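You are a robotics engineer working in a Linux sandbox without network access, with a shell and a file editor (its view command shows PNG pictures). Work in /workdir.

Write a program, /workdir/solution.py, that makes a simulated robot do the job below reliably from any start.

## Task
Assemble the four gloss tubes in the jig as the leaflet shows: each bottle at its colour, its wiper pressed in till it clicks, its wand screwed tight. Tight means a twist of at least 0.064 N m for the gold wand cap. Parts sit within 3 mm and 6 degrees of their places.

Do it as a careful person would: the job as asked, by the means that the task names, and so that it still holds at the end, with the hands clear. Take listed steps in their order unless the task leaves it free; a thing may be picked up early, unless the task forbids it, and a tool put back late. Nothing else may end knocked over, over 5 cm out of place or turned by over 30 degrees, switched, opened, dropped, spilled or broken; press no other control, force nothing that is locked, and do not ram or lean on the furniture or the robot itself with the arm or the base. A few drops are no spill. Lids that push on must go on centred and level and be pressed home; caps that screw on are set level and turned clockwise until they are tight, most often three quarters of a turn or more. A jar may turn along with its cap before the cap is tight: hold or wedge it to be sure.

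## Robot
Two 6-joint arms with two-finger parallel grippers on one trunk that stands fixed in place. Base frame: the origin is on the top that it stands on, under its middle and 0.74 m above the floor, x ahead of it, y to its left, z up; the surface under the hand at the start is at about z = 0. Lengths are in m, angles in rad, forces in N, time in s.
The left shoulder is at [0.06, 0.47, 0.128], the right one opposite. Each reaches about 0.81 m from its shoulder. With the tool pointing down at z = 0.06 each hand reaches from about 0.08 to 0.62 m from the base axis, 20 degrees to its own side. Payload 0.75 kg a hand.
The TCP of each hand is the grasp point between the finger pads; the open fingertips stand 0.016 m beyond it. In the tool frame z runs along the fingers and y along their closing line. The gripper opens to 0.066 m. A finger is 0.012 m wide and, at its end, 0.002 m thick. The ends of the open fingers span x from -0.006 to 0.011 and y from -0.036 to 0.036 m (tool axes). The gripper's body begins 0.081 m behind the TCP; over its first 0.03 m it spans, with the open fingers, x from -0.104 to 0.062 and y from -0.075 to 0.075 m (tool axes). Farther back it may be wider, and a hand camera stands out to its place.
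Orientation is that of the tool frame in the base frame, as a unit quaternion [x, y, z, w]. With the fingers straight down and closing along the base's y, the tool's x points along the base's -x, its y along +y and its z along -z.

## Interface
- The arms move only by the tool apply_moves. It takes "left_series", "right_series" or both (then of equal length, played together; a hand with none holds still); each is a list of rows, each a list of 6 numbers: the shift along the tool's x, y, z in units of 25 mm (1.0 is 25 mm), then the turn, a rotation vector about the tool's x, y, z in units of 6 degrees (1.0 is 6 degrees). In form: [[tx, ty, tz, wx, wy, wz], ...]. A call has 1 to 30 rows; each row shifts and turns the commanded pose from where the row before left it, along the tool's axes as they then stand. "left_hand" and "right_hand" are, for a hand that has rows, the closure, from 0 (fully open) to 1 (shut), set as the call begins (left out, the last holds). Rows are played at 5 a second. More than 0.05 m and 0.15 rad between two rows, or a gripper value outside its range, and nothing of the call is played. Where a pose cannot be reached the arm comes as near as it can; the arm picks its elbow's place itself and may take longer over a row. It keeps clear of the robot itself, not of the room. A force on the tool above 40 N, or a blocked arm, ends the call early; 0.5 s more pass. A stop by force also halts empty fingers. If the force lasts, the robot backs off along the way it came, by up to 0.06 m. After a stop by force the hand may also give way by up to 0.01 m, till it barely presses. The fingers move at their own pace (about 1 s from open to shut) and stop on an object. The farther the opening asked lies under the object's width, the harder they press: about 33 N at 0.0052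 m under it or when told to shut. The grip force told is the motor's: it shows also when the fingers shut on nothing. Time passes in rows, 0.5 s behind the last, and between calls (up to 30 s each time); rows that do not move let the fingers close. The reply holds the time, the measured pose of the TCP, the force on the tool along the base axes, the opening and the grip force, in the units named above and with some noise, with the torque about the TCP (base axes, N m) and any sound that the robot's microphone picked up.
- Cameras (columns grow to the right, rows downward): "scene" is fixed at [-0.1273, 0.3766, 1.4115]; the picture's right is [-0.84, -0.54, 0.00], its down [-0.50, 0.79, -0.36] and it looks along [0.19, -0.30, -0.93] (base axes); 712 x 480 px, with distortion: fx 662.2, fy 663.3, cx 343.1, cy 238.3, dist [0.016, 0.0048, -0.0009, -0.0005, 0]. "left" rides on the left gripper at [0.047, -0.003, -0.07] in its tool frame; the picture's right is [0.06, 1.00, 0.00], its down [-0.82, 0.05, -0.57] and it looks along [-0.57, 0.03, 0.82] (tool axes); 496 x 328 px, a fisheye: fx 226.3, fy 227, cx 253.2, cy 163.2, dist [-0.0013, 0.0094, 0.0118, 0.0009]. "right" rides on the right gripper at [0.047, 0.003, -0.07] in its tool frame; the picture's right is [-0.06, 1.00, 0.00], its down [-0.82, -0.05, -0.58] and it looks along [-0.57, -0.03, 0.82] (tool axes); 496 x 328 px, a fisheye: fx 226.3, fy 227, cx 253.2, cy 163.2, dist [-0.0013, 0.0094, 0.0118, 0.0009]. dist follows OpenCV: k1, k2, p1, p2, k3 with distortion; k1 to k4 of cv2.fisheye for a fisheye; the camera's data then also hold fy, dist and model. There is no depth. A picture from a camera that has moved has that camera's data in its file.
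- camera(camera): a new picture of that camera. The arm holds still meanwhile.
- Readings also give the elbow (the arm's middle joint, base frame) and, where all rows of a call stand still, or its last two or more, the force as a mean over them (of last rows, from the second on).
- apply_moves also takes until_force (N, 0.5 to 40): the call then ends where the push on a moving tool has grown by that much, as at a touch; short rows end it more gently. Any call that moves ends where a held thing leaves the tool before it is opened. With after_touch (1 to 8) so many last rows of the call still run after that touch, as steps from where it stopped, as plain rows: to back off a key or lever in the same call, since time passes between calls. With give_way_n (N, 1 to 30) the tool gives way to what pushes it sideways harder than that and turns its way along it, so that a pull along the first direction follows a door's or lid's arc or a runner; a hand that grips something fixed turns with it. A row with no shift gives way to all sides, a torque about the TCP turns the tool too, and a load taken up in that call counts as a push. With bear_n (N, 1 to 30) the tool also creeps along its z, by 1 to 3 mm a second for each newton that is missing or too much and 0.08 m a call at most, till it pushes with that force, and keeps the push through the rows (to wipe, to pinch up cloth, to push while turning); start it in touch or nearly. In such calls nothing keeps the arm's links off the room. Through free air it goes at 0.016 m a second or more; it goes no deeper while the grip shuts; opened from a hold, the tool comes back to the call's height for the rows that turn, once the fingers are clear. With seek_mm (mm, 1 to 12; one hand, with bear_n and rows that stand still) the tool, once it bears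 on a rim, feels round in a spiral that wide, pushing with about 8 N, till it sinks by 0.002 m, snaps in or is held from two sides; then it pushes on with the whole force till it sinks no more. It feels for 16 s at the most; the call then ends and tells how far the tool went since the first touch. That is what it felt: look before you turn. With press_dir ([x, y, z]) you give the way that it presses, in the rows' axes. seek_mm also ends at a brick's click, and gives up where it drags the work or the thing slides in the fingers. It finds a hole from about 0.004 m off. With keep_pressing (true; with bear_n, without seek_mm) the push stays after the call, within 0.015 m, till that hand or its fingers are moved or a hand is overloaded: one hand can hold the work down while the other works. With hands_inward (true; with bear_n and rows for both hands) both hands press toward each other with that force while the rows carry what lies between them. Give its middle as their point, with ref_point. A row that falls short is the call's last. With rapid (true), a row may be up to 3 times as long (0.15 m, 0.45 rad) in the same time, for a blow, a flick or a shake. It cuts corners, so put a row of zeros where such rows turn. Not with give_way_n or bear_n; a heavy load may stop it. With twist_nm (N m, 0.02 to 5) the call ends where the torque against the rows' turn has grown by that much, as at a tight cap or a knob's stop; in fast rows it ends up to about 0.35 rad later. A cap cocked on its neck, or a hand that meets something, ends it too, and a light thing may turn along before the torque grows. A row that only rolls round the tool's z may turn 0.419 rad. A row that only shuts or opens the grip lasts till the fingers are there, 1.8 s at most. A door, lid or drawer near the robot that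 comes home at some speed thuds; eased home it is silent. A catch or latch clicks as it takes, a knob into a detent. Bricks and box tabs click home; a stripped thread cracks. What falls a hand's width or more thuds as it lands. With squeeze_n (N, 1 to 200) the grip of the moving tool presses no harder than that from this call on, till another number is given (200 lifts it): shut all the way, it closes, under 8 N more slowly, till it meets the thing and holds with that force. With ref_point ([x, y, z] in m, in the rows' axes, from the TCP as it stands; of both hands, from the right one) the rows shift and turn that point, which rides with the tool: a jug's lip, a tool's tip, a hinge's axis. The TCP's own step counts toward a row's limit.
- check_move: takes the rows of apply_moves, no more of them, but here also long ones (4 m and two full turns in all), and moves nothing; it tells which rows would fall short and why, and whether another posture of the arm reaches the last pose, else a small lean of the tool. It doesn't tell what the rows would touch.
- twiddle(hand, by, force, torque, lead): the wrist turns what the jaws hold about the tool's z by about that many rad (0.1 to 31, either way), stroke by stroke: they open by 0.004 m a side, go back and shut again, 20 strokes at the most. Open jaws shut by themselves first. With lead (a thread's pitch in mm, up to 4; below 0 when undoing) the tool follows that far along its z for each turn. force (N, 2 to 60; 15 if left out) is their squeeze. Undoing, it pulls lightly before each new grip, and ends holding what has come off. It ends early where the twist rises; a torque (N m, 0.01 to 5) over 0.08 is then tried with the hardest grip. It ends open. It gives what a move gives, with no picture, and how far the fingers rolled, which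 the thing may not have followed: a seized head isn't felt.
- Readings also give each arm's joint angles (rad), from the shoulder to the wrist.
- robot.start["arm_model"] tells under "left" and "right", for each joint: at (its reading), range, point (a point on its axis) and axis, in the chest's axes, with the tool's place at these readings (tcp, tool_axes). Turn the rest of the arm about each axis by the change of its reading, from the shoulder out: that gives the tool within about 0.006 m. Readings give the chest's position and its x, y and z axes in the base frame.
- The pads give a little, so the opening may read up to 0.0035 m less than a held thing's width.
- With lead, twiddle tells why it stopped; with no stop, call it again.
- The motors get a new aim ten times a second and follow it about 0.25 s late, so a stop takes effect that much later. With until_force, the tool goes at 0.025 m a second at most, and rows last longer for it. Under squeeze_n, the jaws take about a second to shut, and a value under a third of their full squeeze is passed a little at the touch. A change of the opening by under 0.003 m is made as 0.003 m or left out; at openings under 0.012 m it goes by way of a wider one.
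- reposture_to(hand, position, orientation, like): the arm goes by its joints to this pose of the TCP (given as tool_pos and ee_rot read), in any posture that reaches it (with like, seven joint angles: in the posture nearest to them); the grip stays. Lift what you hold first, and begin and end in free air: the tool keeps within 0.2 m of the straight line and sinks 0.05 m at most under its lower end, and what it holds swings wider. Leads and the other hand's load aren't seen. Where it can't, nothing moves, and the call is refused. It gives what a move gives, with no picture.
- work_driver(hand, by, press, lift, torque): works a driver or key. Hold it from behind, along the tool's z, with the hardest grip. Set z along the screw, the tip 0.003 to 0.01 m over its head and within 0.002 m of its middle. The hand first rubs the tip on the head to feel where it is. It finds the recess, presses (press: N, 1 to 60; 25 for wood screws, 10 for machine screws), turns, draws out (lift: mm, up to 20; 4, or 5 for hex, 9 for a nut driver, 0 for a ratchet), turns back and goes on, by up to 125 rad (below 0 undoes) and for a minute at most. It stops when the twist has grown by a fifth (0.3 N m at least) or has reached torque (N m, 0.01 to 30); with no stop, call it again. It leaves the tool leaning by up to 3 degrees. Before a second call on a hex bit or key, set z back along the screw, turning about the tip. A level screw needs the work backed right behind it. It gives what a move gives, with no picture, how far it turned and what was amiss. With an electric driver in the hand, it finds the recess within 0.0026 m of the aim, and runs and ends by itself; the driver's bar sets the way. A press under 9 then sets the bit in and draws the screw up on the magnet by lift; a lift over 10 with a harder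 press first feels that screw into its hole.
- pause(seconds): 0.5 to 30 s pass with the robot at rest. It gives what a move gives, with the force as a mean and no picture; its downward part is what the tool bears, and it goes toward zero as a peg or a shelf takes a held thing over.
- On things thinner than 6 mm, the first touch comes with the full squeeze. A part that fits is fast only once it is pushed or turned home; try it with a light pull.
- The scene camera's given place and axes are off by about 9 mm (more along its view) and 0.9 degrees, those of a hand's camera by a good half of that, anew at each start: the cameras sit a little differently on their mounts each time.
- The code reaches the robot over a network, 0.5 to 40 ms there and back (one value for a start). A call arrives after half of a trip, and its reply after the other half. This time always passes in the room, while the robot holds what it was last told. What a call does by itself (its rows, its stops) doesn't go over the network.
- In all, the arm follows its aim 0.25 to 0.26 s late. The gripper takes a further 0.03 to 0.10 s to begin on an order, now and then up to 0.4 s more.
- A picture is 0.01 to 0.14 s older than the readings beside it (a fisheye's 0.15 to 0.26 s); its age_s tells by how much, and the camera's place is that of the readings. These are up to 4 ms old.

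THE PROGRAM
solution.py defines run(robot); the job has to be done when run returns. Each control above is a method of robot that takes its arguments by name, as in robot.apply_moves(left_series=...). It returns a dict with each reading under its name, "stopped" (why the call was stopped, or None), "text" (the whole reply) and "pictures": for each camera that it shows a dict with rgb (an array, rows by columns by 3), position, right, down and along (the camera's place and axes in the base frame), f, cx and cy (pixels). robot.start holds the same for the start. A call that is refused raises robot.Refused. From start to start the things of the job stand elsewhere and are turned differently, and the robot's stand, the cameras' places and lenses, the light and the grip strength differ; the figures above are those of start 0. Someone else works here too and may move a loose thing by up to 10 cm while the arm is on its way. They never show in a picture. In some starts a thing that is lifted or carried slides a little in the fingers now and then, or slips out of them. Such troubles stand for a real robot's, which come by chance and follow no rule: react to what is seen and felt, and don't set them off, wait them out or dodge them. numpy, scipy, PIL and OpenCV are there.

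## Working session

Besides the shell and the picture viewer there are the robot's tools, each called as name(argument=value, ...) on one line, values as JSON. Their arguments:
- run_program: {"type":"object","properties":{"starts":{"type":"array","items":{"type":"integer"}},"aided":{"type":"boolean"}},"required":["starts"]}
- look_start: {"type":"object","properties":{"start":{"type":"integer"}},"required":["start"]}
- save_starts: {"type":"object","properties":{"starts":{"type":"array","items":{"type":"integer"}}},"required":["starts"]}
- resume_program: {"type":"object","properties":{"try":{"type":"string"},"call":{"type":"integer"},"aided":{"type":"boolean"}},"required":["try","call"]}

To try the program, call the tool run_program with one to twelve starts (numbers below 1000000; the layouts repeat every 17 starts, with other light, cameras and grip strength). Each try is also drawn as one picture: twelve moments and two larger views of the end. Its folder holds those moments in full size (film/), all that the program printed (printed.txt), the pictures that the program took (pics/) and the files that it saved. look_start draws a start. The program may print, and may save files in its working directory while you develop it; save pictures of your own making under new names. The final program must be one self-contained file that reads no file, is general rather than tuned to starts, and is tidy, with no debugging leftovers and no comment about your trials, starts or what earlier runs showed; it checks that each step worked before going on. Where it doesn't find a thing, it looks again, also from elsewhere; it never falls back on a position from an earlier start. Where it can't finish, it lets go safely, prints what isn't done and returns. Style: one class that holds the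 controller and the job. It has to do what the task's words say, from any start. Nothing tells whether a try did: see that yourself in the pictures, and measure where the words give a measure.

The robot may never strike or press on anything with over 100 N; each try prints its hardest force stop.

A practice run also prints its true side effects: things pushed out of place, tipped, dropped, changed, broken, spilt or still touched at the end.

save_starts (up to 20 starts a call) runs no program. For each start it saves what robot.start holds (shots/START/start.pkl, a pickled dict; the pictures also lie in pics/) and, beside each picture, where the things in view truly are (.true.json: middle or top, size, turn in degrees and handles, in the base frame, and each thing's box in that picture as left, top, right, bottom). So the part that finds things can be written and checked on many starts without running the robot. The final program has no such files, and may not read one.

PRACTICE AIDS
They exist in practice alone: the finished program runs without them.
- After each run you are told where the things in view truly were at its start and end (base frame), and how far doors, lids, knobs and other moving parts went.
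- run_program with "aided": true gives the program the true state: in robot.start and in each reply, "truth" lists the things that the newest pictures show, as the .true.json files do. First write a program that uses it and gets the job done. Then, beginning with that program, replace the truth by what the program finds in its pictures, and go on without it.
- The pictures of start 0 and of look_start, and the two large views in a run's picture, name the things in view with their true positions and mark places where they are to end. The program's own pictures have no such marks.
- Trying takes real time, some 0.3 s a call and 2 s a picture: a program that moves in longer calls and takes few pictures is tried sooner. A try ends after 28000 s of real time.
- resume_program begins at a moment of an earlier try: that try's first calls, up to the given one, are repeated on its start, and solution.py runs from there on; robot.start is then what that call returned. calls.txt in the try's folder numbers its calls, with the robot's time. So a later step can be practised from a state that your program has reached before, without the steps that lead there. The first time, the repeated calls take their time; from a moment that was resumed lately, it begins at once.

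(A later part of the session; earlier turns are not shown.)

```bash
cd /workdir; ls -R runs/002_start3 | head -60; head -c 14000 runs/002_start3/printed.txt | cut -c1-260; head -20 runs/002_start3/calls.txt
```

```text
runs/002_start3:
calls.txt
film
film.png
log.pkl
pics
printed.txt
solution.py

runs/002_start3/film:
00_0s.png
01_7s.png
02_12s.png
03_12s.png
04_17s.png
05_22s.png
06_28s.png
07_33s.png
08_39s.png
09_39s.png
10_41s.png
11_41s.png

runs/002_start3/pics:
000_left.json
000_left.png
000_right.json
000_right.png
000_scene.json
000_scene.png
002_right.json
002_right.png
051_right.json
051_right.png
053_right.json
053_right.png
056_right.json
056_right.png
058_right.json
058_right.png
059_scene.json
059_scene.png
/workdir/runs/002_start3 3.13.15 (main, Aug  5 2026, 12:25:43) [GCC 15.3.0] ['Refused', 'start']
== apply_moves {'right_series': 2} wall 0.88 pics [] keys 26
t: 1.0
left_tool_pos: [0.3289, 0.1316, 0.223]
left_ee_rot: [0.0, 1.0, 0.005, -0.004]
left_ft_force: [-3.6, 3.9, -3.2]
left_mean force: [-3.33, 3.65, -3.14]
left_moment: [-0.1, -0.14, 0.02]
left_grip_width: 0.0659
left_gripper_force: 0.1
left_joint angles: [0.899, 0.265, 0.0, 1.236, 0.002, 1.655, 0.897]
left_elbow: [0.1449, 0.363, 0.4022]
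right_tool_pos: [0.3231, -0.1441, 0.223]
right_ee_rot: [0.0, 1.0, -0.004, -0.004]
right_ft_force: [-1.6, -1.3, -1.1]
right_mean force: [-1.0, -1.12, -0.51]
right_moment: [-0.02, -0.06, -0.03]
right_grip_width: 0.0659
right_gripper_force: 0.1
right_joint angles: [0.892, 0.213, 0.0, 1.309, 0.002, 1.632, 0.89]
right_elbow: [0.1371, -0.3751, 0.4089]
right joints allow a turn about the tool's z of: [2.094, -3.84]
chest position: [-0.0, 0.0, 0.128]
chest axes: [[1.0, 0.0, 0.0], [0.0, 1.0, 0.0], [0.0, 0.0, 1.0]]
== camera {'camera': 'right'} wall 0.80 pics ['right'] keys 5
taken
== apply_moves {'right_series': 2} wall 0.78 pics [] keys 24
t: 2.0
left_tool_pos: [0.329, 0.1315, 0.2232]
left_ee_rot: [0.0, 1.0, 0.005, -0.004]
left_ft_force: [-1.0, 1.3, -0.6]
left_moment: [0.01, -0.08, -0.02]
left_grip_width: 0.0659
left_gripper_force: 0.0
left_joint angles: [0.899, 0.265, 0.0, 1.236, 0.002, 1.656, 0.897]
left_elbow: [0.1449, 0.363, 0.4022]
right_tool_pos: [0.3235, -0.1438, 0.1798]
right_ee_rot: [0.0, 1.0, -0.001, -0.002]
right_ft_force: [0.4, 1.0, 2.1]
right_moment: [-0.13, 0.02, 0.02]
right_grip_width: 0.0659
right_gripper_force: 0.0
right_joint angles: [0.892, 0.213, 0.0, 1.454, 0.002, 1.478, 0.89]
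right_elbow: [0.136, -0.3749, 0.4091]
right joints allow a turn about the tool's z of: [2.094, -3.84]
chest position: [-0.0, 0.0, 0.128]
chest axes: [[1.0, 0.0, 0.0], [0.0, 1.0, 0.0], [0.0, 0.0, 1.0]]
== apply_moves {'right_series': 2} wall 0.78 pics [] keys 26
{'t': 2.9, 'right_tool_pos': [0.3234, -0.1434, 0.1793], 'right_ee_rot': [0.0, 1.0, -0.001, -0.002], 'right_ft_force': [2.1, 0.4, 2.3], 'right_grip_width': 0.0659, 'stopped': None}
== apply_moves {'right_series': 5} wall 1.22 pics [] keys 26
{'t': 4.5, 'right_tool_pos': [0.3233, -0.1435, 0.1789], 'right_ee_rot': [0.0, 1.0, -0.002, -0.002], 'right_ft_force': [1.3, -0.1, 2.5], 'right_grip_width': 0.0659, 'stopped': None}
== pause {'seconds': 2} wall 1.64 pics [] keys 25
t: 7.0
left_tool_pos: [0.3291, 0.1315, 0.2232]
left_ee_rot: [0.0, 1.0, 0.005, -0.004]
left_ft_force: [-0.4, 0.8, -0.7]
left_mean force: [-0.67, 0.58, -0.38]
left_moment: [0.0, -0.01, 0.02]
left_grip_width: 0.0659
left_gripper_force: 0.1
left_joint angles: [0.899, 0.265, 0.0, 1.236, 0.002, 1.656, 0.897]
left_elbow: [0.1449, 0.363, 0.4022]
right_tool_pos: [0.3229, -0.1434, 0.1781]
right_ee_rot: [0.0, 1.0, -0.002, -0.002]
right_ft_force: [-0.1, 0.3, 1.0]
right_mean force: [0.31, 0.22, 1.61]
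right_moment: [-0.1, 0.0, 0.01]
right_grip_width: 0.0659
right_gripper_force: 0.0
right_joint angles: [0.892, 0.215, 0.0, 1.459, 0.002, 1.475, 0.89]
right_elbow: [0.1371, -0.3749, 0.409]
chest position: [-0.0, 0.0, 0.128]
chest axes: [[1.0, 0.0, 0.0], [0.0, 1.0, 0.0], [0.0, 0.0, 1.0]]
== apply_moves {'right_series': 1} wall 0.79 pics [] keys 24
{'t': 7.7, 'right_tool_pos': [0.3231, -0.1437, 0.1772], 'right_ee_rot': [0.0, 1.0, -0.002, -0.002], 'right_ft_force': [1.6, 1.8, 1.9], 'right_grip_width': 0.0659, 'stopped': None}
== apply_moves {'right_series': 1} wall 0.65 pics [] keys 24
{'t': 8.5, 'right_tool_pos': [0.3225, -0.1445, 0.1751], 'right_ee_rot': [0.0, 1.0, -0.003, -0.003], 'right_ft_force': [1.9, 1.7, 1.5], 'right_grip_width': 0.0659, 'stopped': None}
== apply_moves {'right_series': 1} wall 0.48 pics [] keys 24
{'t': 9.2, 'right_tool_pos': [0.3215, -0.1446, 0.1746], 'right_ee_rot': [0.0, 1.0, -0.004, -0.004], 'right_ft_force': [2.1, 1.6, 1.9], 'right_grip_width': 0.0659, 'stopped': None}
== apply_moves {'right_series': 1} wall 0.45 pics [] keys 24
{'t': 9.9, 'right_tool_pos': [0.3205, -0.1439, 0.1736], 'right_ee_rot': [0.0, 1.0, -0.004, -0.004], 'right_ft_force': [3.1, 2.1, 1.6], 'right_grip_width': 0.0659, 'stopped': None}
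== apply_moves {'right_series': 1} wall 0.59 pics [] keys 24
{'t': 10.7, 'right_tool_pos': [0.3203, -0.1439, 0.1735], 'right_ee_rot': [0.0, 1.0, -0.004, -0.004], 'right_ft_force': [2.2, 2.7, 1.9], 'right_grip_width': 0.0659, 'stopped': None}
== apply_moves {'right_series': 1} wall 0.72 pics [] keys 24
{'t': 11.4, 'right_tool_pos': [0.3189, -0.1436, 0.1726], 'right_ee_rot': [0.0, 1.0, -0.006, -0.006], 'right_ft_force': [3.9, 3.6, 1.8], 'right_grip_width': 0.0659, 'stopped': None}
== apply_moves {'right_series': 1} wall 0.72 pics [] keys 24
{'t': 12.1, 'right_tool_pos': [0.3188, -0.1436, 0.1725], 'right_ee_rot': [0.0, 1.0, -0.006, -0.006], 'right_ft_force': [1.1, 1.1, 0.4], 'right_grip_width': 0.0659, 'stopped': None}
== apply_moves {'right_series': 1} wall 0.91 pics [] keys 24
{'t': 12.9, 'right_tool_pos': [0.3188, -0.1436, 0.1725], 'right_ee_rot': [0.0, 1.0, -0.006, -0.006], 'right_ft_force': [0.1, 1.3, -0.2], 'right_grip_width': 0.0659, 'stopped': None}
== apply_moves {'right_series': 1} wall 0.52 pics [] keys 24
{'t': 13.6, 'right_tool_pos': [0.3194, -0.144, 0.1725], 'right_ee_rot': [0.0, 1.0, -0.006, -0.006], 'right_ft_force': [-1.7, -0.7, -1.5], 'right_grip_width': 0.0659, 'stopped': None}
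== apply_moves {'right_series': 1} wall 0.65 pics [] keys 24
{'t': 14.3, 'right_tool_pos': [0.3192, -0.1442, 0.1725], 'right_ee_rot': [0.0, 1.0, -0.006, -0.006], 'right_ft_force': [-0.2, -0.7, 0.0], 'right_grip_width': 0.0659, 'stopped': None}
== apply_moves {'right_series': 1} wall 0.65 pics [] keys 24
{'t': 15.1, 'right_tool_pos': [0.3205, -0.145, 0.1727], 'right_ee_rot': [0.0, 1.0, -0.006, -0.006], 'right_ft_force': [-0.8, -0.5, 0.8], 'right_grip_width': 0.0659, 'stopped': None}
== apply_moves {'right_series': 1} wall 0.58 pics [] keys 24
{'t': 15.8, 'right_tool_pos': [0.322, -0.1456, 0.1733], 'right_ee_rot': [0.0, 1.0, -0.005, -0.005], 'right_ft_force': [-3.3, -4.1, -3.0], 'right_grip_width': 0.0659, 'stopped': None}
== apply_moves {'right_series': 1} wall 0.56 pics [] keys 24
{'t': 16.5, 'right_tool_pos': [0.3225, -0.145, 0.1743], 'right_ee_rot': [0.0, 1.0, -0.003, -0.004], 'right_ft_force': [-3.5, -3.8, -2.7], 'right_grip_width': 0.0659, 'stopped': None}
== apply_moves {'right_series': 1} wall 0.66 pics [] keys 24
{'t': 17.3, 'right_tool_pos': [0.3226, -0.1448, 0.1744], 'right_ee_rot': [0.0, 1.0, -0.003, -0.004], 'right_ft_force': [-2.5, -4.7, -2.4], 'right_grip_width': 0.0659, 'stopped': None}
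== apply_moves {'right_series': 1} wall 0.90 pics [] keys 24
{'t': 18.0, 'right_tool_pos': [0.3222, -0.1436, 0.1753], 'right_ee_rot': [0.0, 1.0, -0.003, -0.003], 'right_ft_force': [-3.2, -5.3, -1.7], 'right_grip_width': 0.0659, 'stopped': None}
== apply_moves {'right_series': 1} wall 0.59 pics [] keys 24
{'t': 18.7, 'right_tool_pos': [0.3219, -0.1424, 0.1762], 'right_ee_rot': [0.0, 1.0, -0.002, -0.003], 'right_ft_force': [-3.6, -5.6, -2.7], 'right_grip_width': 0.0659, 'stopped': None}
== apply_moves {'right_series': 1} wall 0.59 pics [] keys 24
{'t': 19.5, 'right_tool_pos': [0.3228, -0.1412, 0.1766], 'right_ee_rot': [0.0, 1.0, -0.002, -0.003], 'right_ft_force': [-4.3, -5.6, -2.1], 'right_grip_width': 0.0659, 'stopped': None}
== apply_moves {'right_series': 1} wall 0.55 pics [] keys 24
{'t': 20.2, 'right_tool_pos': [0.323, -0.1409, 0.1764], 'right_ee_rot': [0.0, 1.0, -0.002, -0.003], 'right_ft_force': [-3.3, -5.2, -2.9], 'right_grip_width': 0.0659, 'stopped': None}
== apply_moves {'right_series': 1} wall 0.38 pics [] keys 24
{'t': 20.9, 'right_tool_pos': [0.3228, -0.1407, 0.1763], 'right_ee_rot': [0.0, 1.0, -0.002, -0.003], 'right_ft_force': [-2.3, -3.7, -0.4], 'right_grip_width': 0.0659, 'stopped': None}
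== apply_moves {'right_series': 1} wall 0.61 pics [] keys 24
{'t': 21.7, 'right_tool_pos': [0.3228, -0.1406, 0.1763], 'right_ee_rot': [0.0, 1.0, -0.002, -0.003], 'right_ft_force': [-1.8, -2.4, -1.1], 'right_grip_width': 0.0659, 'stopped': None}
== apply_moves {'right_series': 1} wall 0.57 pics [] keys 24
{'t': 22.4, 'right_tool_pos': [0.3228, -0.1406, 0.1762], 'right_ee_rot': [0.0, 1.0, -0.002, -0.003], 'right_ft_force': [1.3, 2.0, 1.7], 'right_grip_width': 0.0659, 'stopped': None}
== apply_moves {'right_series': 1} wall 0.98 pics [] keys 24
{'t': 23.1, 'right_tool_pos': [0.3221, -0.1415, 0.1749], 'right_ee_rot': [0.0, 1.0, -0.004, -0.004], 'right_ft_force': [2.5, 2.3, 2.0], 'right_grip_width': 0.0659, 'stopped': None}
== apply_moves {'right_series': 1} wall 0.68 pics [] keys 24
{'t': 23.9, 'right_tool_pos': [0.3216, -0.1419, 0.1738], 'right_ee_rot': [0.0, 1.0, -0.005, -0.005], 'right_ft_force': [2.9, 3.4, 2.4], 'right_grip_width': 0.0659, 'stopped': None}
== apply_moves {'right_series': 1} wall 0.59 pics [] keys 24
{'t': 24.6, 'right_tool_pos': [0.3211, -0.1435, 0.172], 'right_ee_rot': [0.0, 1.0, -0.007, -0.007], 'right_ft_force': [1.6, 3.4, 2.0], 'right_grip_width': 0.0659, 'stopped': None}
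== apply_moves {'right_series': 1} wall 0.58 pics [] keys 24
{'t': 25.3, 'right_tool_pos': [0.3208, -0.1437, 0.1704], 'right_ee_rot': [0.0, 1.0, -0.007, -0.007], 'right_ft_force': [2.7, 4.0, 1.6], 'right_grip_width': 0.0659, 'stopped': None}
== apply_moves {'right_series': 1} wall 0.58 pics [] keys 24
{'t': 26.1, 'right_tool_pos': [0.3208, -0.1438, 0.1702], 'right_ee_rot': [0.0, 1.0, -0.007, -0.007], 'right_ft_force': [3.2, 4.3, 2.0], 'right_grip_width': 0.0659, 'stopped': None}
== apply_moves {'right_series': 1} wall 0.49 pics [] keys 24
{'t': 26.8, 'right_tool_pos': [0.321, -0.1437, 0.1701], 'right_ee_rot': [0.0, 1.0, -0.007, -0.007], 'right_ft_force': [2.2, 2.7, 1.4], 'right_grip_width': 0.0659, 'stopped': None}
== apply_moves {'right_series': 1} wall 0.62 pics [] keys 24
{'t': 27.5, 'right_tool_pos': [0.3218, -0.1436, 0.169], 'right_ee_rot': [0.0, 1.0, -0.005, -0.006], 'right_ft_force': [2.3, 2.5, 1.2], 'right_grip_width': 0.0659, 'stopped': None}
== apply_moves {'right_series': 1} wall 0.88 pics [] keys 24
{'t': 28.3, 'right_tool_pos': [0.3218, -0.1437, 0.1689], 'right_ee_rot': [0.0, 1.0, -0.005, -0.006], 'right_ft_force': [2.6, 2.3, 1.5], 'right_grip_width': 0.0659, 'stopped': None}
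== apply_moves {'right_series': 1} wall 0.56 pics [] keys 24
{'t': 29.0, 'right_tool_pos': [0.322, -0.1436, 0.1685], 'right_ee_rot': [0.0, 1.0, -0.005, -0.005], 'right_ft_force': [2.1, 3.0, 2.3], 'right_grip_width': 0.0659, 'stopped': None}
== apply_moves {'right_series': 1} wall 0.62 pics [] keys 24
{'t': 29.7, 'right_tool_pos': [0.3222, -0.1447, 0.1678], 'right_ee_rot': [0.0, 1.0, -0.006, -0.006], 'right_ft_force': [2.2, 3.0, 1.9], 'right_grip_width': 0.0659, 'stopped': None}
== apply_moves {'right_series': 1} wall 0.73 pics [] keys 24
{'t': 30.5, 'right_tool_pos': [0.3222, -0.1448, 0.1677], 'right_ee_rot': [0.0, 1.0, -0.006, -0.006], 'right_ft_force': [0.6, 0.6, 1.2], 'right_grip_width': 0.0659, 'stopped': None}
== apply_moves {'right_series': 1} wall 0.61 pics [] keys 24
{'t': 31.2, 'right_tool_pos': [0.3222, -0.1448, 0.1678], 'right_ee_rot': [0.0, 1.0, -0.006, -0.006], 'right_ft_force': [0.3, 0.7, -0.9], 'right_grip_width': 0.0659, 'stopped': None}
== apply_moves {'right_series': 1} wall 0.52 pics [] keys 24
{'t': 31.9, 'right_tool_pos': [0.322, -0.145, 0.1679], 'right_ee_rot': [0.0, 1.0, -0.007, -0.007], 'right_ft_force': [-1.0, -0.1, -1.8], 'right_grip_width': 0.0659, 'stopped': None}
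== apply_moves {'right_series': 1} wall 0.58 pics [] keys 24
{'t': 32.7, 'right_tool_pos': [0.3213, -0.1454, 0.1682], 'right_ee_rot': [0.0, 1.0, -0.008, -0.009], 'right_ft_force': [-1.8, -1.7, -3.3], 'right_grip_width': 0.0659, 'stopped': None}
== apply_moves {'right_series': 1} wall 0.80 pics [] keys 24
{'t': 33.4, 'right_tool_pos': [0.3216, -0.1452, 0.1691], 'right_ee_rot': [0.0, 1.0, -0.008, -0.008], 'right_ft_force': [-1.8, -2.7, -2.8], 'right_grip_width': 0.0659, 'stopped': None}
== check_move {'right_series': 1} wall 0.21 pics [] keys 5
right hand would fall short: row 1 (row 1: joint 5 at its end (1 is at the shoulder); short by 0.322 m and 0.0 rad; no clear posture reaches the last pose from here)
== apply_moves {'right_series': 5, 'right_hand': 0.25} wall 0.93 pics [] keys 26
{'t': 35.1, 'right_tool_pos': [0.3218, -0.1447, 0.1704], 'right_ee_rot': [0.0, 1.0, -0.007, -0.007], 'right_ft_force': [-2.2, -3.3, -2.1], 'right_grip_width': 0.05, 'stopped': None}
== camera {'camera': 'right'} wall 0.71 pics ['right'] keys 5
{'t': None, 'right_tool_pos': None, 'right_ee_rot': None, 'right_ft_force': None, 'right_grip_width': None, 'stopped': None}
== apply_moves {'right_series': 5, 'right_hand': 0.5} wall 1.30 pics [] keys 26
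{'t': 36.9, 'right_tool_pos': [0.3219, -0.1445, 0.1708], 'right_ee_rot': [0.0, 1.0, -0.007, -0.007], 'right_ft_force': [-2.1, -2.9, -1.5], 'right_grip_width': 0.0331, 'stopped': None}
== camera {'camera': 'right'} wall 0.73 pics ['right'] keys 5
{'t': None, 'right_tool_pos': None, 'right_ee_rot': None, 'right_ft_force': None, 'right_grip_width': None, 'stopped': None}
== apply_moves {'right_series': 5, 'right_hand': 0.75} wall 1.06 pics [] keys 26
{'t': 38.7, 'right_tool_pos': [0.3219, -0.1444, 0.1709], 'right_ee_rot': [0.0, 1.0, -0.007, -0.007], 'right_ft_force': [0.9, 1.0, 0.5], 'right_grip_width': 0.0169, 'stopped': None}
== camera {'camera': 'right'} wall 0.85 pics ['right'] keys 5
{'t': None, 'right_tool_pos': None, 'right_ee_rot': None, 'right_ft_force': None, 'right_grip_width': None, 'stopped': None}
== apply_moves {'right_series': 5, 'right_hand': 1.0} wall 0.82 pics [] keys 26
{'t': 40.5, 'right_tool_pos': [0.3219, -0.1445, 0.1709], 'right_ee_rot': [0.0, 1.0, -0.007, -0.007], 'right_ft_force': [1.3, 1.4, 0.3], 'right_grip_width': 0.0, 'stopped': None}
== camera {'camera': 'right'} wall 0.67 pics ['right'] keys 5
{'t': None, 'right_tool_pos': None, 'right_ee_rot': None, 'right_ft_force': None, 'right_grip_width': None, 'stopped': None}
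== camera {'camera
1 1.0 s apply_moves
2 1.1 s camera
3 2.0 s apply_moves
4 2.9 s apply_moves
5 4.5 s apply_moves
6 7.0 s pause
7 7.7 s apply_moves
8 8.5 s apply_moves
9 9.2 s apply_moves
10 9.9 s apply_moves
11 10.7 s apply_moves
12 11.4 s apply_moves
13 12.1 s apply_moves
14 12.9 s apply_moves
15 13.6 s apply_moves
16 14.3 s apply_moves
17 15.1 s apply_moves
18 15.8 s apply_moves
19 16.5 s apply_moves
20 17.3 s apply_moves
```

View /workdir/runs/002_start3/film.png

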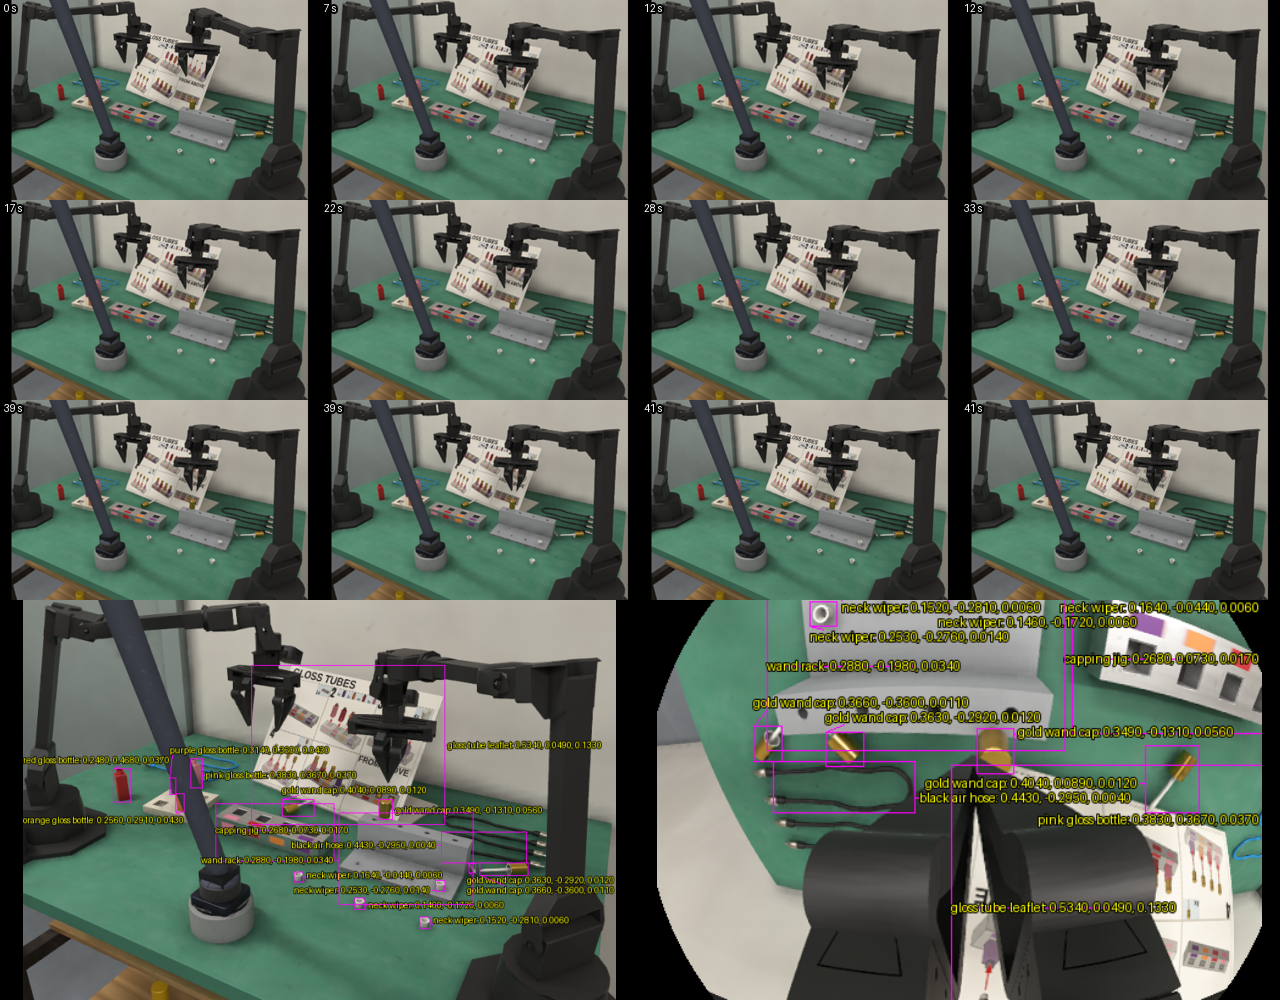

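```bash
cd /workdir; cat > kin.py <<'E'
import numpy as np
from scipy.spatial.transform import Rotation as Rot
def rv(v): return Rot.from_rotvec(v).as_matrix()
def logR(R): return Rot.from_matrix(R).as_rotvec()
def pose(p,R):
    T=np.eye(4);T[:3,:3]=R;T[:3,3]=p;return T
class Arm:
    def __init__(s,start,side):
        m=start['arm_model'][side]; k=[0,1,3,4,5,6]
        s.at=np.array(m['at'])[k]; s.rng=np.array(m['range'])[k]
        s.pt=np.array(m['point'])[k]+np.array(start['chest position']); s.ax=np.array(m['axis'])[k]; s.ax/=np.linalg.norm(s.ax,axis=1)[:,None]
        R=Rot.from_matrix(np.array(m['tool_axes']).T).as_matrix()
        s.T0=pose(np.array(m['tcp'])+np.array(start['chest position']),R)
    def fk(s,q,full=False):
        T=np.eye(4);P=[];A=[]
        for i in range(6):
            P.append(T[:3,:3]@s.pt[i]+T[:3,3]);A.append(T[:3,:3]@s.ax[i])
            R=rv(s.ax[i]*(q[i]-s.at[i])); T=T@pose(s.pt[i]-R@s.pt[i],R)
        T=T@s.T0
        return (T,np.array(P),np.array(A)) if full else T
    def jac(s,q):
        T,P,A=s.fk(q,True)
        return T,np.vstack([np.cross(A,T[:3,3]-P).T,A.T])
    def ik(s,G,q):
        q=np.array(q,float)
        for i in range(50):
            T,J=s.jac(q); e=np.r_[G[:3,3]-T[:3,3],logR(G[:3,:3]@T[:3,:3].T)]
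            if np.abs(e).max()<1e-7: break
            d=np.linalg.solve(J.T@J+1e-7*np.eye(6),J.T@e); q+=d*min(1,0.4/np.abs(d).max())
        return q
def rd(r,side): return pose(r[side+'_tool_pos'],Rot.from_quat(r[side+'_ee_rot']).as_matrix())
def jq(r,side): return np.array(r[side+'_joint angles'])[[0,1,3,4,5,6]]
E
python3 - <<'E'
import pickle,numpy as np
from kin import *
np.set_printoptions(precision=1,suppress=True,linewidth=200)
st=pickle.load(open('shots/3/start.pkl','rb')); log=pickle.load(open('runs/002_start3/log.pkl','rb'))
A=Arm(st,'right'); C=rd(st,'right'); q=jq(st,'right')
print(log[1][2].keys(), [k for k in log[0][2].keys() if 'left' not in k])
print(log[1][2]['truth'][:1])
for n,kw,r in log:
    if n=='apply_moves':
        for row in kw['right_series']:
            C=C@pose(np.array(row[:3])*.025,rv(np.radians(6)*np.array(row[3:])))
    if 'right_tool_pos' not in r: continue
    q=A.ik(C,q); qm=jq(r,'right'); T,J=A.jac(qm)
    tau=J.T@np.r_[r['right_ft_force'],r['right_moment']]
    print('cmd',(q-A.at)*1e3,'err',(q-qm)*1e3,'tau*10',tau*10,'fk-read',(T[:3,3]-r['right_tool_pos'])*1e3)
E
```

```text
dict_keys(['stopped', 'text', 'taken', 'truth', 'pictures']) ['stopped', 'text', 't', 'right_tool_pos', 'right_ee_rot', 'right_ft_force', 'right_mean force', 'right_moment', 'right_grip_width', 'right_gripper_force', 'right_joint angles', 'right_elbow', "right joints allow a turn about the tool's z of", 'chest position', 'chest axes', 'truth', 'pictures']
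[{'name': 'capping jig', 'centre': [0.268, 0.073, 0.017], 'size': [0.24, 0.066, 0.034], 'yaw': -90.0, 'tilt': 0, 'foot_top_z': [0.0, 0.034]}]
cmd [-0.4 -1.3  2.2  0.5 -2.3  0.2] err [-1.  -0.9  3.  -0.3 -2.9  0.1] tau*10 [1.5 2.5 6.8 0.2 3.8 0.3] fk-read [-0.4  0.3  0.5]
cmd [  -0.2    3.   163.     0.5 -167.4    0. ] err [ -0.9   3.5  18.9  -0.3 -14.1  -0. ] tau*10 [ 1.5 -7.1 -7.5 -0.  -0.9 -0.2] fk-read [-0.4  0.6  0.3]
cmd [  -0.2    3.   163.     0.5 -167.4    0. ] err [ -0.9   3.5  16.9  -0.3 -13.1  -0. ] tau*10 [-5.6 -7.2 -9.  -3.5 -1.7 -0.2] fk-read [-0.4 -0.   0.2]
cmd [  -0.2    3.   163.     0.5 -167.4    0. ] err [ -0.9   1.5  15.9  -0.3 -11.1  -0. ] tau*10 [-4.3 -8.6 -7.7 -2.7  0.  -0.2] fk-read [-0.2  0.3 -0.5]
cmd [  -0.2    3.   163.     0.5 -167.4    0. ] err [ -0.9   1.5  13.9  -0.3 -11.1  -0. ] tau*10 [ 1.2 -3.3 -2.6 -0.1  0.5 -0.1] fk-read [-0.  -0.2 -0.3]
cmd [   1.6    0.9  166.     0.5 -168.3    1.9] err [ 1.  -0.6 12.8 -0.2 -7.9  1.8] tau*10 [-0.4 -5.2 -9.7 -0.8 -3.2 -0.1] fk-read [-0.3  0.  -0.6]
cmd [   3.5   -1.2  168.9    0.6 -169.1    3.7] err [ 2.8 -2.8 10.8 -0.2 -7.8  3.7] tau*10 [-1.7 -3.4 -8.6 -1.3 -3.3  0. ] fk-read [-0.3  0.1 -0. ]
cmd [   5.3   -3.3  171.9    0.6 -170.     5.6] err [ 2.7 -4.9 10.8 -0.2 -8.6  3.5] tau*10 [ -2.5  -6.2 -11.   -1.2  -4.5  -0.2] fk-read [-0.4  0.1 -0.4]
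cmd [   7.2   -5.4  174.8    0.6 -170.8    7.5] err [ 1.5 -7.  11.7 -0.2 -5.4  2.4] tau*10 [ -4.5  -3.4 -11.5  -2.5  -5.4  -0.2] fk-read [-0.2  0.5 -0. ]
cmd [   9.1   -7.5  177.8    0.6 -171.6    9.3] err [ 3.4 -9.1 12.6 -0.2 -6.3  4.3] tau*10 [ -0.4  -5.7 -13.1  -0.6  -6.2   0.2] fk-read [-0.3  0.1 -0.5]
cmd [  11.    -9.6  180.7    0.6 -172.5   11.2] err [  3.3 -11.2  12.5  -0.1  -7.1   4.1] tau*10 [ -2.8  -4.1 -16.6  -2.3  -9.3  -0.6] fk-read [ 0.  -0.2 -0.5]
cmd [   9.1   -7.5  177.8    0.6 -171.6    9.3] err [ 1.4 -9.1  9.6 -0.2 -6.3  2.3] tau*10 [-0.6 -0.5 -4.3 -0.5 -2.6 -0.1] fk-read [ 0.1 -0.2 -0.4]
cmd [   7.2   -5.4  174.8    0.6 -170.8    7.5] err [-0.5 -7.   6.7 -0.2 -5.4  0.4] tau*10 [ 2.8  1.7 -1.6  1.  -1.8  0.2] fk-read [ 0.1 -0.2 -0.4]
cmd [   5.3   -3.3  171.9    0.6 -170.     5.6] err [-2.3 -4.9  3.8 -0.2 -4.6  0.5] tau*10 [3.4 5.3 8.  1.4 2.9 0.3] fk-read [-0.5  0.2 -0.4]
cmd [   3.5   -1.2  168.9    0.6 -169.1    3.7] err [-2.2 -2.8  0.8 -0.2 -3.8 -1.3] tau*10 [-1.4 -0.6  1.3 -0.7  1.1  0.2] fk-read [ 0.4 -0.1 -0.4]
cmd [   1.6    0.9  166.     0.5 -168.3    1.9] err [-1.  -0.6 -2.2 -0.2 -2.9 -0.2] tau*10 [ 0.9 -4.3 -0.9  0.4  1.2  0.4] fk-read [ 0.1 -0.1 -0.6]
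cmd [  -0.2    3.   163.     0.5 -167.4    0. ] err [ 1.1  1.5 -2.1 -0.3 -2.1  2. ] tau*10 [-0.1 10.1 21.2 -0.4 10.4  0.1] fk-read [ 0.3 -0.  -0.3]
cmd [   1.2    5.7  159.3    0.5 -166.4    1.5] err [ 2.6  4.1 -1.8 -0.3 -1.   3.5] tau*10 [ 1.3  7.6 18.8  0.5  9.   0.1] fk-read [ 0.4  0.1 -0.1]
cmd [   2.7    8.3  155.6    0.5 -165.3    3. ] err [ 4.1  6.8 -5.6 -0.2  0.   5. ] tau*10 [-4.2  6.4 18.1 -1.9  9.2 -0. ] fk-read [ 0.3 -0.1 -0.2]
cmd [   4.2   11.   151.8    0.6 -164.2    4.5] err [ 1.6  9.4 -6.3 -0.2 -0.9  2.4] tau*10 [-3.2  2.7 17.8 -1.8 10.7 -0.2] fk-read [-0.4 -0.  -0.2]
cmd [   5.7   13.7  148.1    0.6 -163.1    6. ] err [ 2.  11.1 -5.1 -0.2 -1.8  1.9] tau*10 [-2.9  6.3 21.6 -1.7 11.4 -0. ] fk-read [ 0.1 -0.3 -0.1]
cmd [   7.2   16.3  144.3    0.6 -162.     7.4] err [ 3.5  9.8 -1.8 -0.2 -1.7  3.4] tau*10 [-0.3  3.9 21.1 -0.6 12.6 -0.3] fk-read [ 0.2 -0.3 -0.1]
cmd [   8.6   19.   140.5    0.6 -160.9    8.9] err [ 5.  10.5 -3.6 -0.2 -0.6  4.8] tau*10 [-2.6  8.  21.5 -1.4 10.9 -0.2] fk-read [ 0.3 -0.1 -0.1]
cmd [   7.2   16.3  144.3    0.6 -162.     7.4] err [ 3.5  7.8  0.2 -0.2 -1.7  3.4] tau*10 [-2.1 -1.2 10.4 -1.4  7.8 -0.1] fk-read [ 0.5 -0.3 -0. ]
cmd [   5.7   13.7  148.1    0.6 -163.1    6. ] err [ 2.   5.1  3.9 -0.2 -4.8  1.9] tau*10 [ 0.   2.6  9.6 -0.5  5.4 -0.4] fk-read [ 0.3 -0.7 -0. ]
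cmd [   4.2   11.   151.8    0.6 -164.2    4.5] err [ 0.6  1.4  7.7 -1.2 -5.9  0.4] tau*10 [  1.   -5.5 -10.    0.5  -4.2   0. ] fk-read [ 0.1 -0.6 -0.3]
cmd [   2.7    8.3  155.6    0.5 -165.3    3. ] err [-0.9 -1.2  8.4 -1.2 -5.  -1. ] tau*10 [ -2.2  -5.7 -12.6  -1.2  -5.5   0. ] fk-read [0.7 0.1 0.1]
cmd [   1.2    5.7  159.3    0.5 -166.4    1.5] err [-2.4 -3.9  8.2 -1.3 -6.  -2.5] tau*10 [ -0.2  -7.3 -16.8  -0.7  -8.2  -0.4] fk-read [ 0.6 -0.2  0. ]
cmd [  -0.2    3.   163.     0.5 -167.4    0. ] err [-3.9 -5.5  4.9 -1.3 -7.1 -4. ] tau*10 [  3.6  -5.2 -12.9   1.4  -5.7   0.1] fk-read [0.  0.1 0.2]
cmd [  -0.2    3.4  165.8    0.5 -170.6    0. ] err [-3.9 -5.1  2.7 -1.3 -5.3 -4. ] tau*10 [  1.2  -3.4 -14.9   0.6  -8.3   0.4] fk-read [0.2 0.1 0.3]
cmd [  -0.2    3.8  168.6    0.5 -173.8    0. ] err [-3.9 -4.8  3.5 -1.3 -8.5 -4. ] tau*10 [  0.6  -5.  -17.5   0.5  -9.5   0.2] fk-read [-0.1 -0.2 -0.1]
cmd [  -0.2    4.2  171.5    0.5 -177.     0. ] err [-2.9 -4.4  6.3 -1.3 -9.7 -2. ] tau*10 [  0.1  -2.8 -10.8  -0.2  -5.3  -0.2] fk-read [ 0.3 -0.2 -0. ]
cmd [  -0.2    4.6  174.2    0.5 -180.2    0. ] err [-2.9 -4.   6.1 -1.3 -5.9 -2. ] tau*10 [-1.  -1.7 -9.7 -0.8 -4.8  0. ] fk-read [-0.1  0.2  0.2]
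cmd [  -0.2    5.   177.     0.5 -183.4    0. ] err [-2.9 -3.5  8.9 -1.3 -9.1 -2. ] tau*10 [ -2.6  -3.3 -11.   -1.4  -5.2   0.1] fk-read [-0.1  0.3  0.3]
cmd [  -0.2    5.4  179.8    0.5 -186.6    0. ] err [ -2.9  -3.1   9.7  -1.3 -11.3  -2. ] tau*10 [  0.9  -6.6 -13.9   0.5  -5.7   0.1] fk-read [-0.5  0.   0.1]
cmd [  -0.2    5.   177.     0.5 -183.4    0. ] err [-0.9 -3.5  2.9 -1.3 -8.1 -0. ] tau*10 [  0.6  -5.3 -13.3   0.4  -6.1   0.1] fk-read [-0.6 -0.2 -0.4]
cmd [  -0.2    4.6  174.2    0.5 -180.2    0. ] err [-0.9 -4.   0.1 -1.3 -4.9 -0. ] tau*10 [-0.2 -4.3 -5.1 -0.8 -1.2 -0.2] fk-read [-0.6 -0.1 -0.3]
cmd [  -0.2    4.2  171.5    0.5 -177.     0. ] err [-0.9 -4.4 -2.7 -1.3 -1.7 -0. ] tau*10 [ 1.   3.2  0.  -0.2 -2.4 -0.1] fk-read [-0.6 -0.1 -0.4]
cmd [  -0.2    3.8  168.6    0.5 -173.8    0. ] err [-0.9 -4.8 -5.5 -1.3  0.5 -0. ] tau*10 [ 3.   5.5  5.3  1.5 -0.4 -0. ] fk-read [-0.5 -0.  -0.5]
cmd [  -0.2    3.4  165.8    0.5 -170.6    0. ] err [-0.9 -5.1 -6.3 -1.3 -2.3 -0. ] tau*10 [ 1.3 11.9 14.6  0.2  3.9  0.1] fk-read [-0.3 -0.2 -0.2]
cmd [  -0.2    3.   163.     0.5 -167.4    0. ] err [-0.9 -5.5 -7.1 -1.3 -0.1 -0. ] tau*10 [-1.2  9.2 14.8 -0.7  5.2 -0. ] fk-read [-0.4 -0.2 -0.5]
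cmd [  -0.2    3.   163.     0.5 -167.4    0. ] err [-0.9 -5.5 -2.1 -1.3 -2.1 -0. ] tau*10 [-1.2  5.5 13.9 -0.2  6.2 -0.3] fk-read [-0.1 -0.  -0.3]
cmd [  -0.2    3.   163.     0.5 -167.4    0. ] err [-0.9 -5.5 -0.1 -1.3 -2.1 -0. ] tau*10 [-0.5  4.2 12.3 -0.1  6.6 -0.3] fk-read [ 0.1  0.1 -0.1]
cmd [  -0.2    3.   163.     0.5 -167.4    0. ] err [-0.9 -5.5 -0.1 -1.3 -2.1 -0. ] tau*10 [-0.2 -0.7 -3.8 -0.1 -1.8 -0.1] fk-read [ 0.1  0.  -0.2]
cmd [  -0.2    3.   163.     0.5 -167.4    0. ] err [-0.9 -5.5 -2.1 -1.3 -2.1 -0. ] tau*10 [-0.8  0.1 -4.8 -0.3 -3.2  0.2] fk-read [-0.2 -0.2 -0.8]
```

```bash
cd /workdir; cat > explib.py <<'E'
import pickle, time
DOWN=np.diag([-1.,1,-1])
def Rz(a): return rv([0,0,a])
def tool(p,yaw=0,tilt=0,side=0):
    return pose(p,Rz(np.radians(yaw))@DOWN@rv([0,np.radians(tilt),0])@rv([np.radians(side),0,0]))
class X:
    def __init__(s,robot):
        s.r=robot; st=robot.start; s.log=[('start',{},st,None)]; s.last=st
        s.A={h:Arm(st,h) for h in('left','right')}; s.C={h:rd(st,h) for h in s.A}; s.q={h:jq(st,h) for h in s.A}
    def call(s,name,**kw):
        r=getattr(s.r,name)(**kw)
        s.log.append((name,kw,r,{h:s.C[h].copy() for h in s.C}))
        if 'left_tool_pos' in r: s.last=r
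        if r.get('stopped'): print('STOP',name,r['stopped'])
        return r
    def rows(s,h,Ts):
        out=[]
        for T in Ts:
            D=np.linalg.inv(s.C[h])@T; out.append([float(v) for v in np.r_[D[:3,3]/.025,logR(D[:3,:3])/np.radians(6)]]); s.C[h]=T.copy()
        return out
    def line(s,A,B,step=.03,ang=.12):
        w=logR(A[:3,:3].T@B[:3,:3]); d=B[:3,3]-A[:3,3]
        n=int(max(1,np.ceil(np.linalg.norm(d)/step),np.ceil(np.linalg.norm(w)/ang)))
        return [pose(A[:3,3]+d*(i+1)/n,A[:3,:3]@rv(w*(i+1)/n)) for i in range(n)]
    def go(s,h,*Gs,step=.03,hold=1,grip=None,**kw):
        Ts=[];A=s.C[h]
        for G in Gs: Ts+=s.line(A,G,step); A=G
        Ts+=[A]*hold
        if grip is not None: kw[h+'_hand']=grip
        for i in range(0,len(Ts),30):
            r=s.call('apply_moves',**{h+'_series':s.rows(h,Ts[i:i+30])},**kw)
        return r
    def pic(s,c): return s.call('camera',camera=c)['pictures'][c]
    def save(s): pickle.dump(s.log,open('log.pkl','wb'))
E
cat > mk.sh <<'E'
#!/bin/bash
cat kin.py explib.py $1 > solution.py
E
chmod +x mk.sh
cat > e2.py <<'E'
def run(robot):
    x=X(robot); rng=np.random.default_rng(0)
    jig=np.array([t for t in robot.start['truth'] if 'jig' in t['name']][0]['centre'])
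    park={'left':tool([.25,.33,.24],-30),'right':tool([.25,-.33,.24],30)}
    for h,o in(('left','right'),('right','left')):
        x.go(o,park[o])
        sg=1 if h=='left' else -1
        for i in range(26):
            for k in range(200):
                yaw=rng.uniform(-100,100) if i>5 else 0; tilt=rng.uniform(-35,35) if i>2 else 0; side=rng.uniform(-20,20) if i>8 else 0
                R=tool([0,0,0],yaw,tilt,side)[:3,:3]
                aim=jig+[0,rng.uniform(-.09,.09),.017]
                d=R@np.array([-.3,0,.95]); dist=rng.uniform(.14,.27)
                p=aim-d*dist-R@[.047,0,-.07]
                T=pose(p,R); q=x.A[h].ik(T,x.q[h])
                d405=(T@[-.104,0,-.1,1])[:3]
                if p[2]>.085 and p[2]<.22 and p[0]>.13 and max(p[0],d405[0]-.03)<jig[0]+.09 and -.06<p[1]<.18 and np.all(q>x.A[h].rng[:,0]+.1) and np.all(q<x.A[h].rng[:,1]-.1) and q[4]>.4: break
            else: continue
            x.q[h]=q
            x.go(h,T,hold=2); x.pic(h)
            if i%5==0: x.pic('scene')
        x.go(h,tool([.25,sg*.1,.22]),park[h])
    x.save()
E
./mk.sh e2.py
```

```text
(no output)
```

run_program(starts=[3,7], aided=true)

```text
start 3: the program ran to its end; ended at 176 s after 120 calls; force stops 0; side effects: none; picture: runs/003_start3/film.png
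truly, at the start (base frame, m): capping jig middle [0.268, 0.073, 0.017], turned -90.0 degrees; pink gloss bottle middle [0.383, 0.367, 0.037], turned -17.0 degrees; red gloss bottle middle [0.248, 0.468, 0.037], turned -122.0 degrees; orange gloss bottle middle [0.256, 0.291, 0.043], turned -85.0 degrees; purple gloss bottle middle [0.314, 0.36, 0.043], turned -85.0 degrees; neck wiper middle [0.164, -0.044, 0.006], turned -7.0 degrees; gold wand cap middle [0.404, 0.089, 0.012], turned 136.0 degrees; neck wiper middle [0.146, -0.172, 0.006], turned 100.0 degrees; gold wand cap middle [0.363, -0.292, 0.012], turned 128.0 degrees; neck wiper middle [0.152, -0.281, 0.006], turned -119.0 degrees; gold wand cap middle [0.366, -0.36, 0.011], turned 35.0 degrees; neck wiper middle [0.253, -0.276, 0.014], turned -90.0 degrees; gold wand cap middle [0.349, -0.131, 0.056], turned -136.0 degrees; wand rack middle [0.288, -0.198, 0.034], turned -90.0 degrees; gloss tube leaflet middle [0.534, 0.049, 0.133], turned -102.0 degrees; black air hose middle [0.443, -0.295, 0.004]
truly, at the end (base frame, m): capping jig middle [0.268, 0.073, 0.017], turned -90.0 degrees; pink gloss bottle middle [0.383, 0.367, 0.037], turned -17.0 degrees; red gloss bottle middle [0.248, 0.468, 0.037], turned -122.0 degrees; orange gloss bottle middle [0.256, 0.291, 0.043], turned -85.0 degrees; purple gloss bottle middle [0.314, 0.36, 0.043], turned -85.0 degrees; neck wiper middle [0.164, -0.044, 0.006], turned -7.0 degrees; gold wand cap middle [0.404, 0.089, 0.012], turned 136.0 degrees; neck wiper middle [0.146, -0.172, 0.006], turned 100.0 degrees; gold wand cap middle [0.363, -0.292, 0.012], turned 128.0 degrees; neck wiper middle [0.152, -0.281, 0.006], turned -119.0 degrees; gold wand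 cap middle [0.366, -0.36, 0.011], turned 35.0 degrees; neck wiper middle [0.253, -0.276, 0.014], turned -90.0 degrees; gold wand cap middle [0.349, -0.131, 0.056], turned -136.0 degrees; bottle board middle [0.285, 0.326, 0.008], turned -85.0 degrees; blue air hose middle [0.443, 0.44, 0.004]; black hose plug middle [0.421, -0.407, 0.007], turned 0.0 degrees

start 7: the program ran to its end; ended at 169 s after 120 calls; force stops 1, the hardest at 40 N; side effects: wand rack tipped; wand rack is still touched; picture: runs/003_start7/film.png
truly, at the start (base frame, m): capping jig middle [0.318, 0.023, 0.017], turned -90.0 degrees; pink gloss bottle middle [0.395, 0.222, 0.043], turned -73.0 degrees; red gloss bottle middle [0.156, 0.335, 0.037], turned 28.0 degrees; orange gloss bottle middle [0.186, 0.165, 0.037], turned -43.0 degrees; purple gloss bottle middle [0.377, 0.283, 0.043], turned -73.0 degrees; neck wiper middle [0.14, -0.13, 0.006], turned -100.0 degrees; gold wand cap middle [0.421, -0.313, 0.011], turned 146.0 degrees; neck wiper middle [0.281, -0.204, 0.014], turned -171.0 degrees; gold wand cap middle [0.33, -0.386, 0.011], turned -66.0 degrees; neck wiper middle [0.165, -0.381, 0.006], turned -64.0 degrees; gold wand cap middle [0.415, -0.349, 0.011], turned 138.0 degrees; neck wiper middle [0.215, -0.284, 0.006], turned 53.0 degrees; gold wand cap middle [0.378, -0.04, 0.011], turned 144.0 degrees; wand rack middle [0.338, -0.248, 0.034], turned -90.0 degrees; gloss tube leaflet middle [0.573, 0.047, 0.133], turned -89.0 degrees; bottle board middle [0.355, 0.243, 0.008], turned -73.0 degrees
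truly, at the end (base frame, m): capping jig middle [0.419, -0.017, 0.017], turned -71.0 degrees; pink gloss bottle middle [0.395, 0.222, 0.043], turned -73.0 degrees; red gloss bottle middle [0.156, 0.335, 0.037], turned 28.0 degrees; orange gloss bottle middle [0.186, 0.165, 0.037], turned -43.0 degrees; purple gloss bottle middle [0.377, 0.283, 0.043], turned -73.0 degrees; neck wiper middle [0.14, -0.13, 0.006], turned -100.0 degrees; gold wand cap middle [0.456, -0.305, 0.011], turned 163.0 degrees; neck wiper middle [0.233, -0.171, 0.006], turned -131.0 degrees; gold wand cap middle [0.318, -0.416, 0.011], turned -2.0 degrees; neck wiper middle [0.165, -0.381, 0.006], turned -64.0 degrees; gold wand cap middle [0.456, -0.369, 0.011], turned 165.0 degrees; neck wiper middle [0.173, -0.256, 0.006], turned 30.0 degrees; gold wand cap middle [0.471, -0.029, 0.011], turned -166.0 degrees; wand rack middle [0.226, -0.256, 0.057], turned -126.0 degrees; bottle board middle [0.355, 0.243, 0.008], turned -73.0 degrees; black hose plug middle [0.471, -0.455, 0.007], turned -7.0 degrees
STOP apply_moves stopped in row 18 (right hand): the force on the tool passed its limit at 40 N (the readings are from after the stop); the commanded pose is now the measured one
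```

```bash
cd /workdir; ls -la --time-style=full-iso runs/*/log.pkl runs/*/solution.py
```

```text
-rw-r--r-- 1 agent agent  3680492 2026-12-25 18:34:38.610014971 +0000 runs/002_start3/log.pkl
-rw-r--r-- 1 agent agent     1673 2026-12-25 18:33:59.321087854 +0000 runs/002_start3/solution.py
-rw-r--r-- 1 agent agent 40206123 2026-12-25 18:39:51.042014971 +0000 runs/003_start3/log.pkl
-rw-r--r-- 1 agent agent     4375 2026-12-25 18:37:02.297240610 +0000 runs/003_start3/solution.py
-rw-r--r-- 1 agent agent 40213744 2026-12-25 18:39:56.010014971 +0000 runs/003_start7/log.pkl
-rw-r--r-- 1 agent agent     4375 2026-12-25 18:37:01.093722223 +0000 runs/003_start7/solution.py
```

```bash
cd /workdir; python3 - <<'E'
import pickle,numpy as np
from PIL import Image
log=pickle.load(open('runs/003_start7/log.pkl','rb'))
for i,(n,kw,r,C) in enumerate(log):
    if r.get('stopped'): print(i,n,r['t'],r['stopped'],r['right_tool_pos'],r['right_joint angles'],C['right'][:3,3])
for s in (3,7):
    log=pickle.load(open(f'runs/003_start{s}/log.pkl','rb'))
    ims=[r['pictures']['scene']['rgb'] for n,kw,r,C in log[1:] if n=='camera' and 'scene' in r['pictures']]
    W=Image.new('RGB',(712*3,480*2))
    for i,k in enumerate([1,3,5,7,9,11]): W.paste(Image.fromarray(ims[k]),((i%3)*712,(i//3)*480))
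    W.save(f'viz/sc{s}.png')
log=pickle.load(open(f'runs/003_start3/log.pkl','rb'))
ims=[r['pictures']['left']['rgb'] for n,kw,r,C in log[1:] if n=='camera' and 'left' in r['pictures']]
W=Image.new('RGB',(496*4,328*4))
for i in range(16): W.paste(Image.fromarray(ims[i]),((i%4)*496,(i//4)*328))
W.save('viz/hl.png')
E
```

```text
102 apply_moves 139.6 stopped in row 18 (right hand): the force on the tool passed its limit at 40 N (the readings are from after the stop); the commanded pose is now the measured one [0.3424, -0.0521, 0.0331] [0.833, 0.709, 0.0, 1.203, 0.379, 1.375, 1.286] [ 0.32322037 -0.01273579  0.10535165]
```

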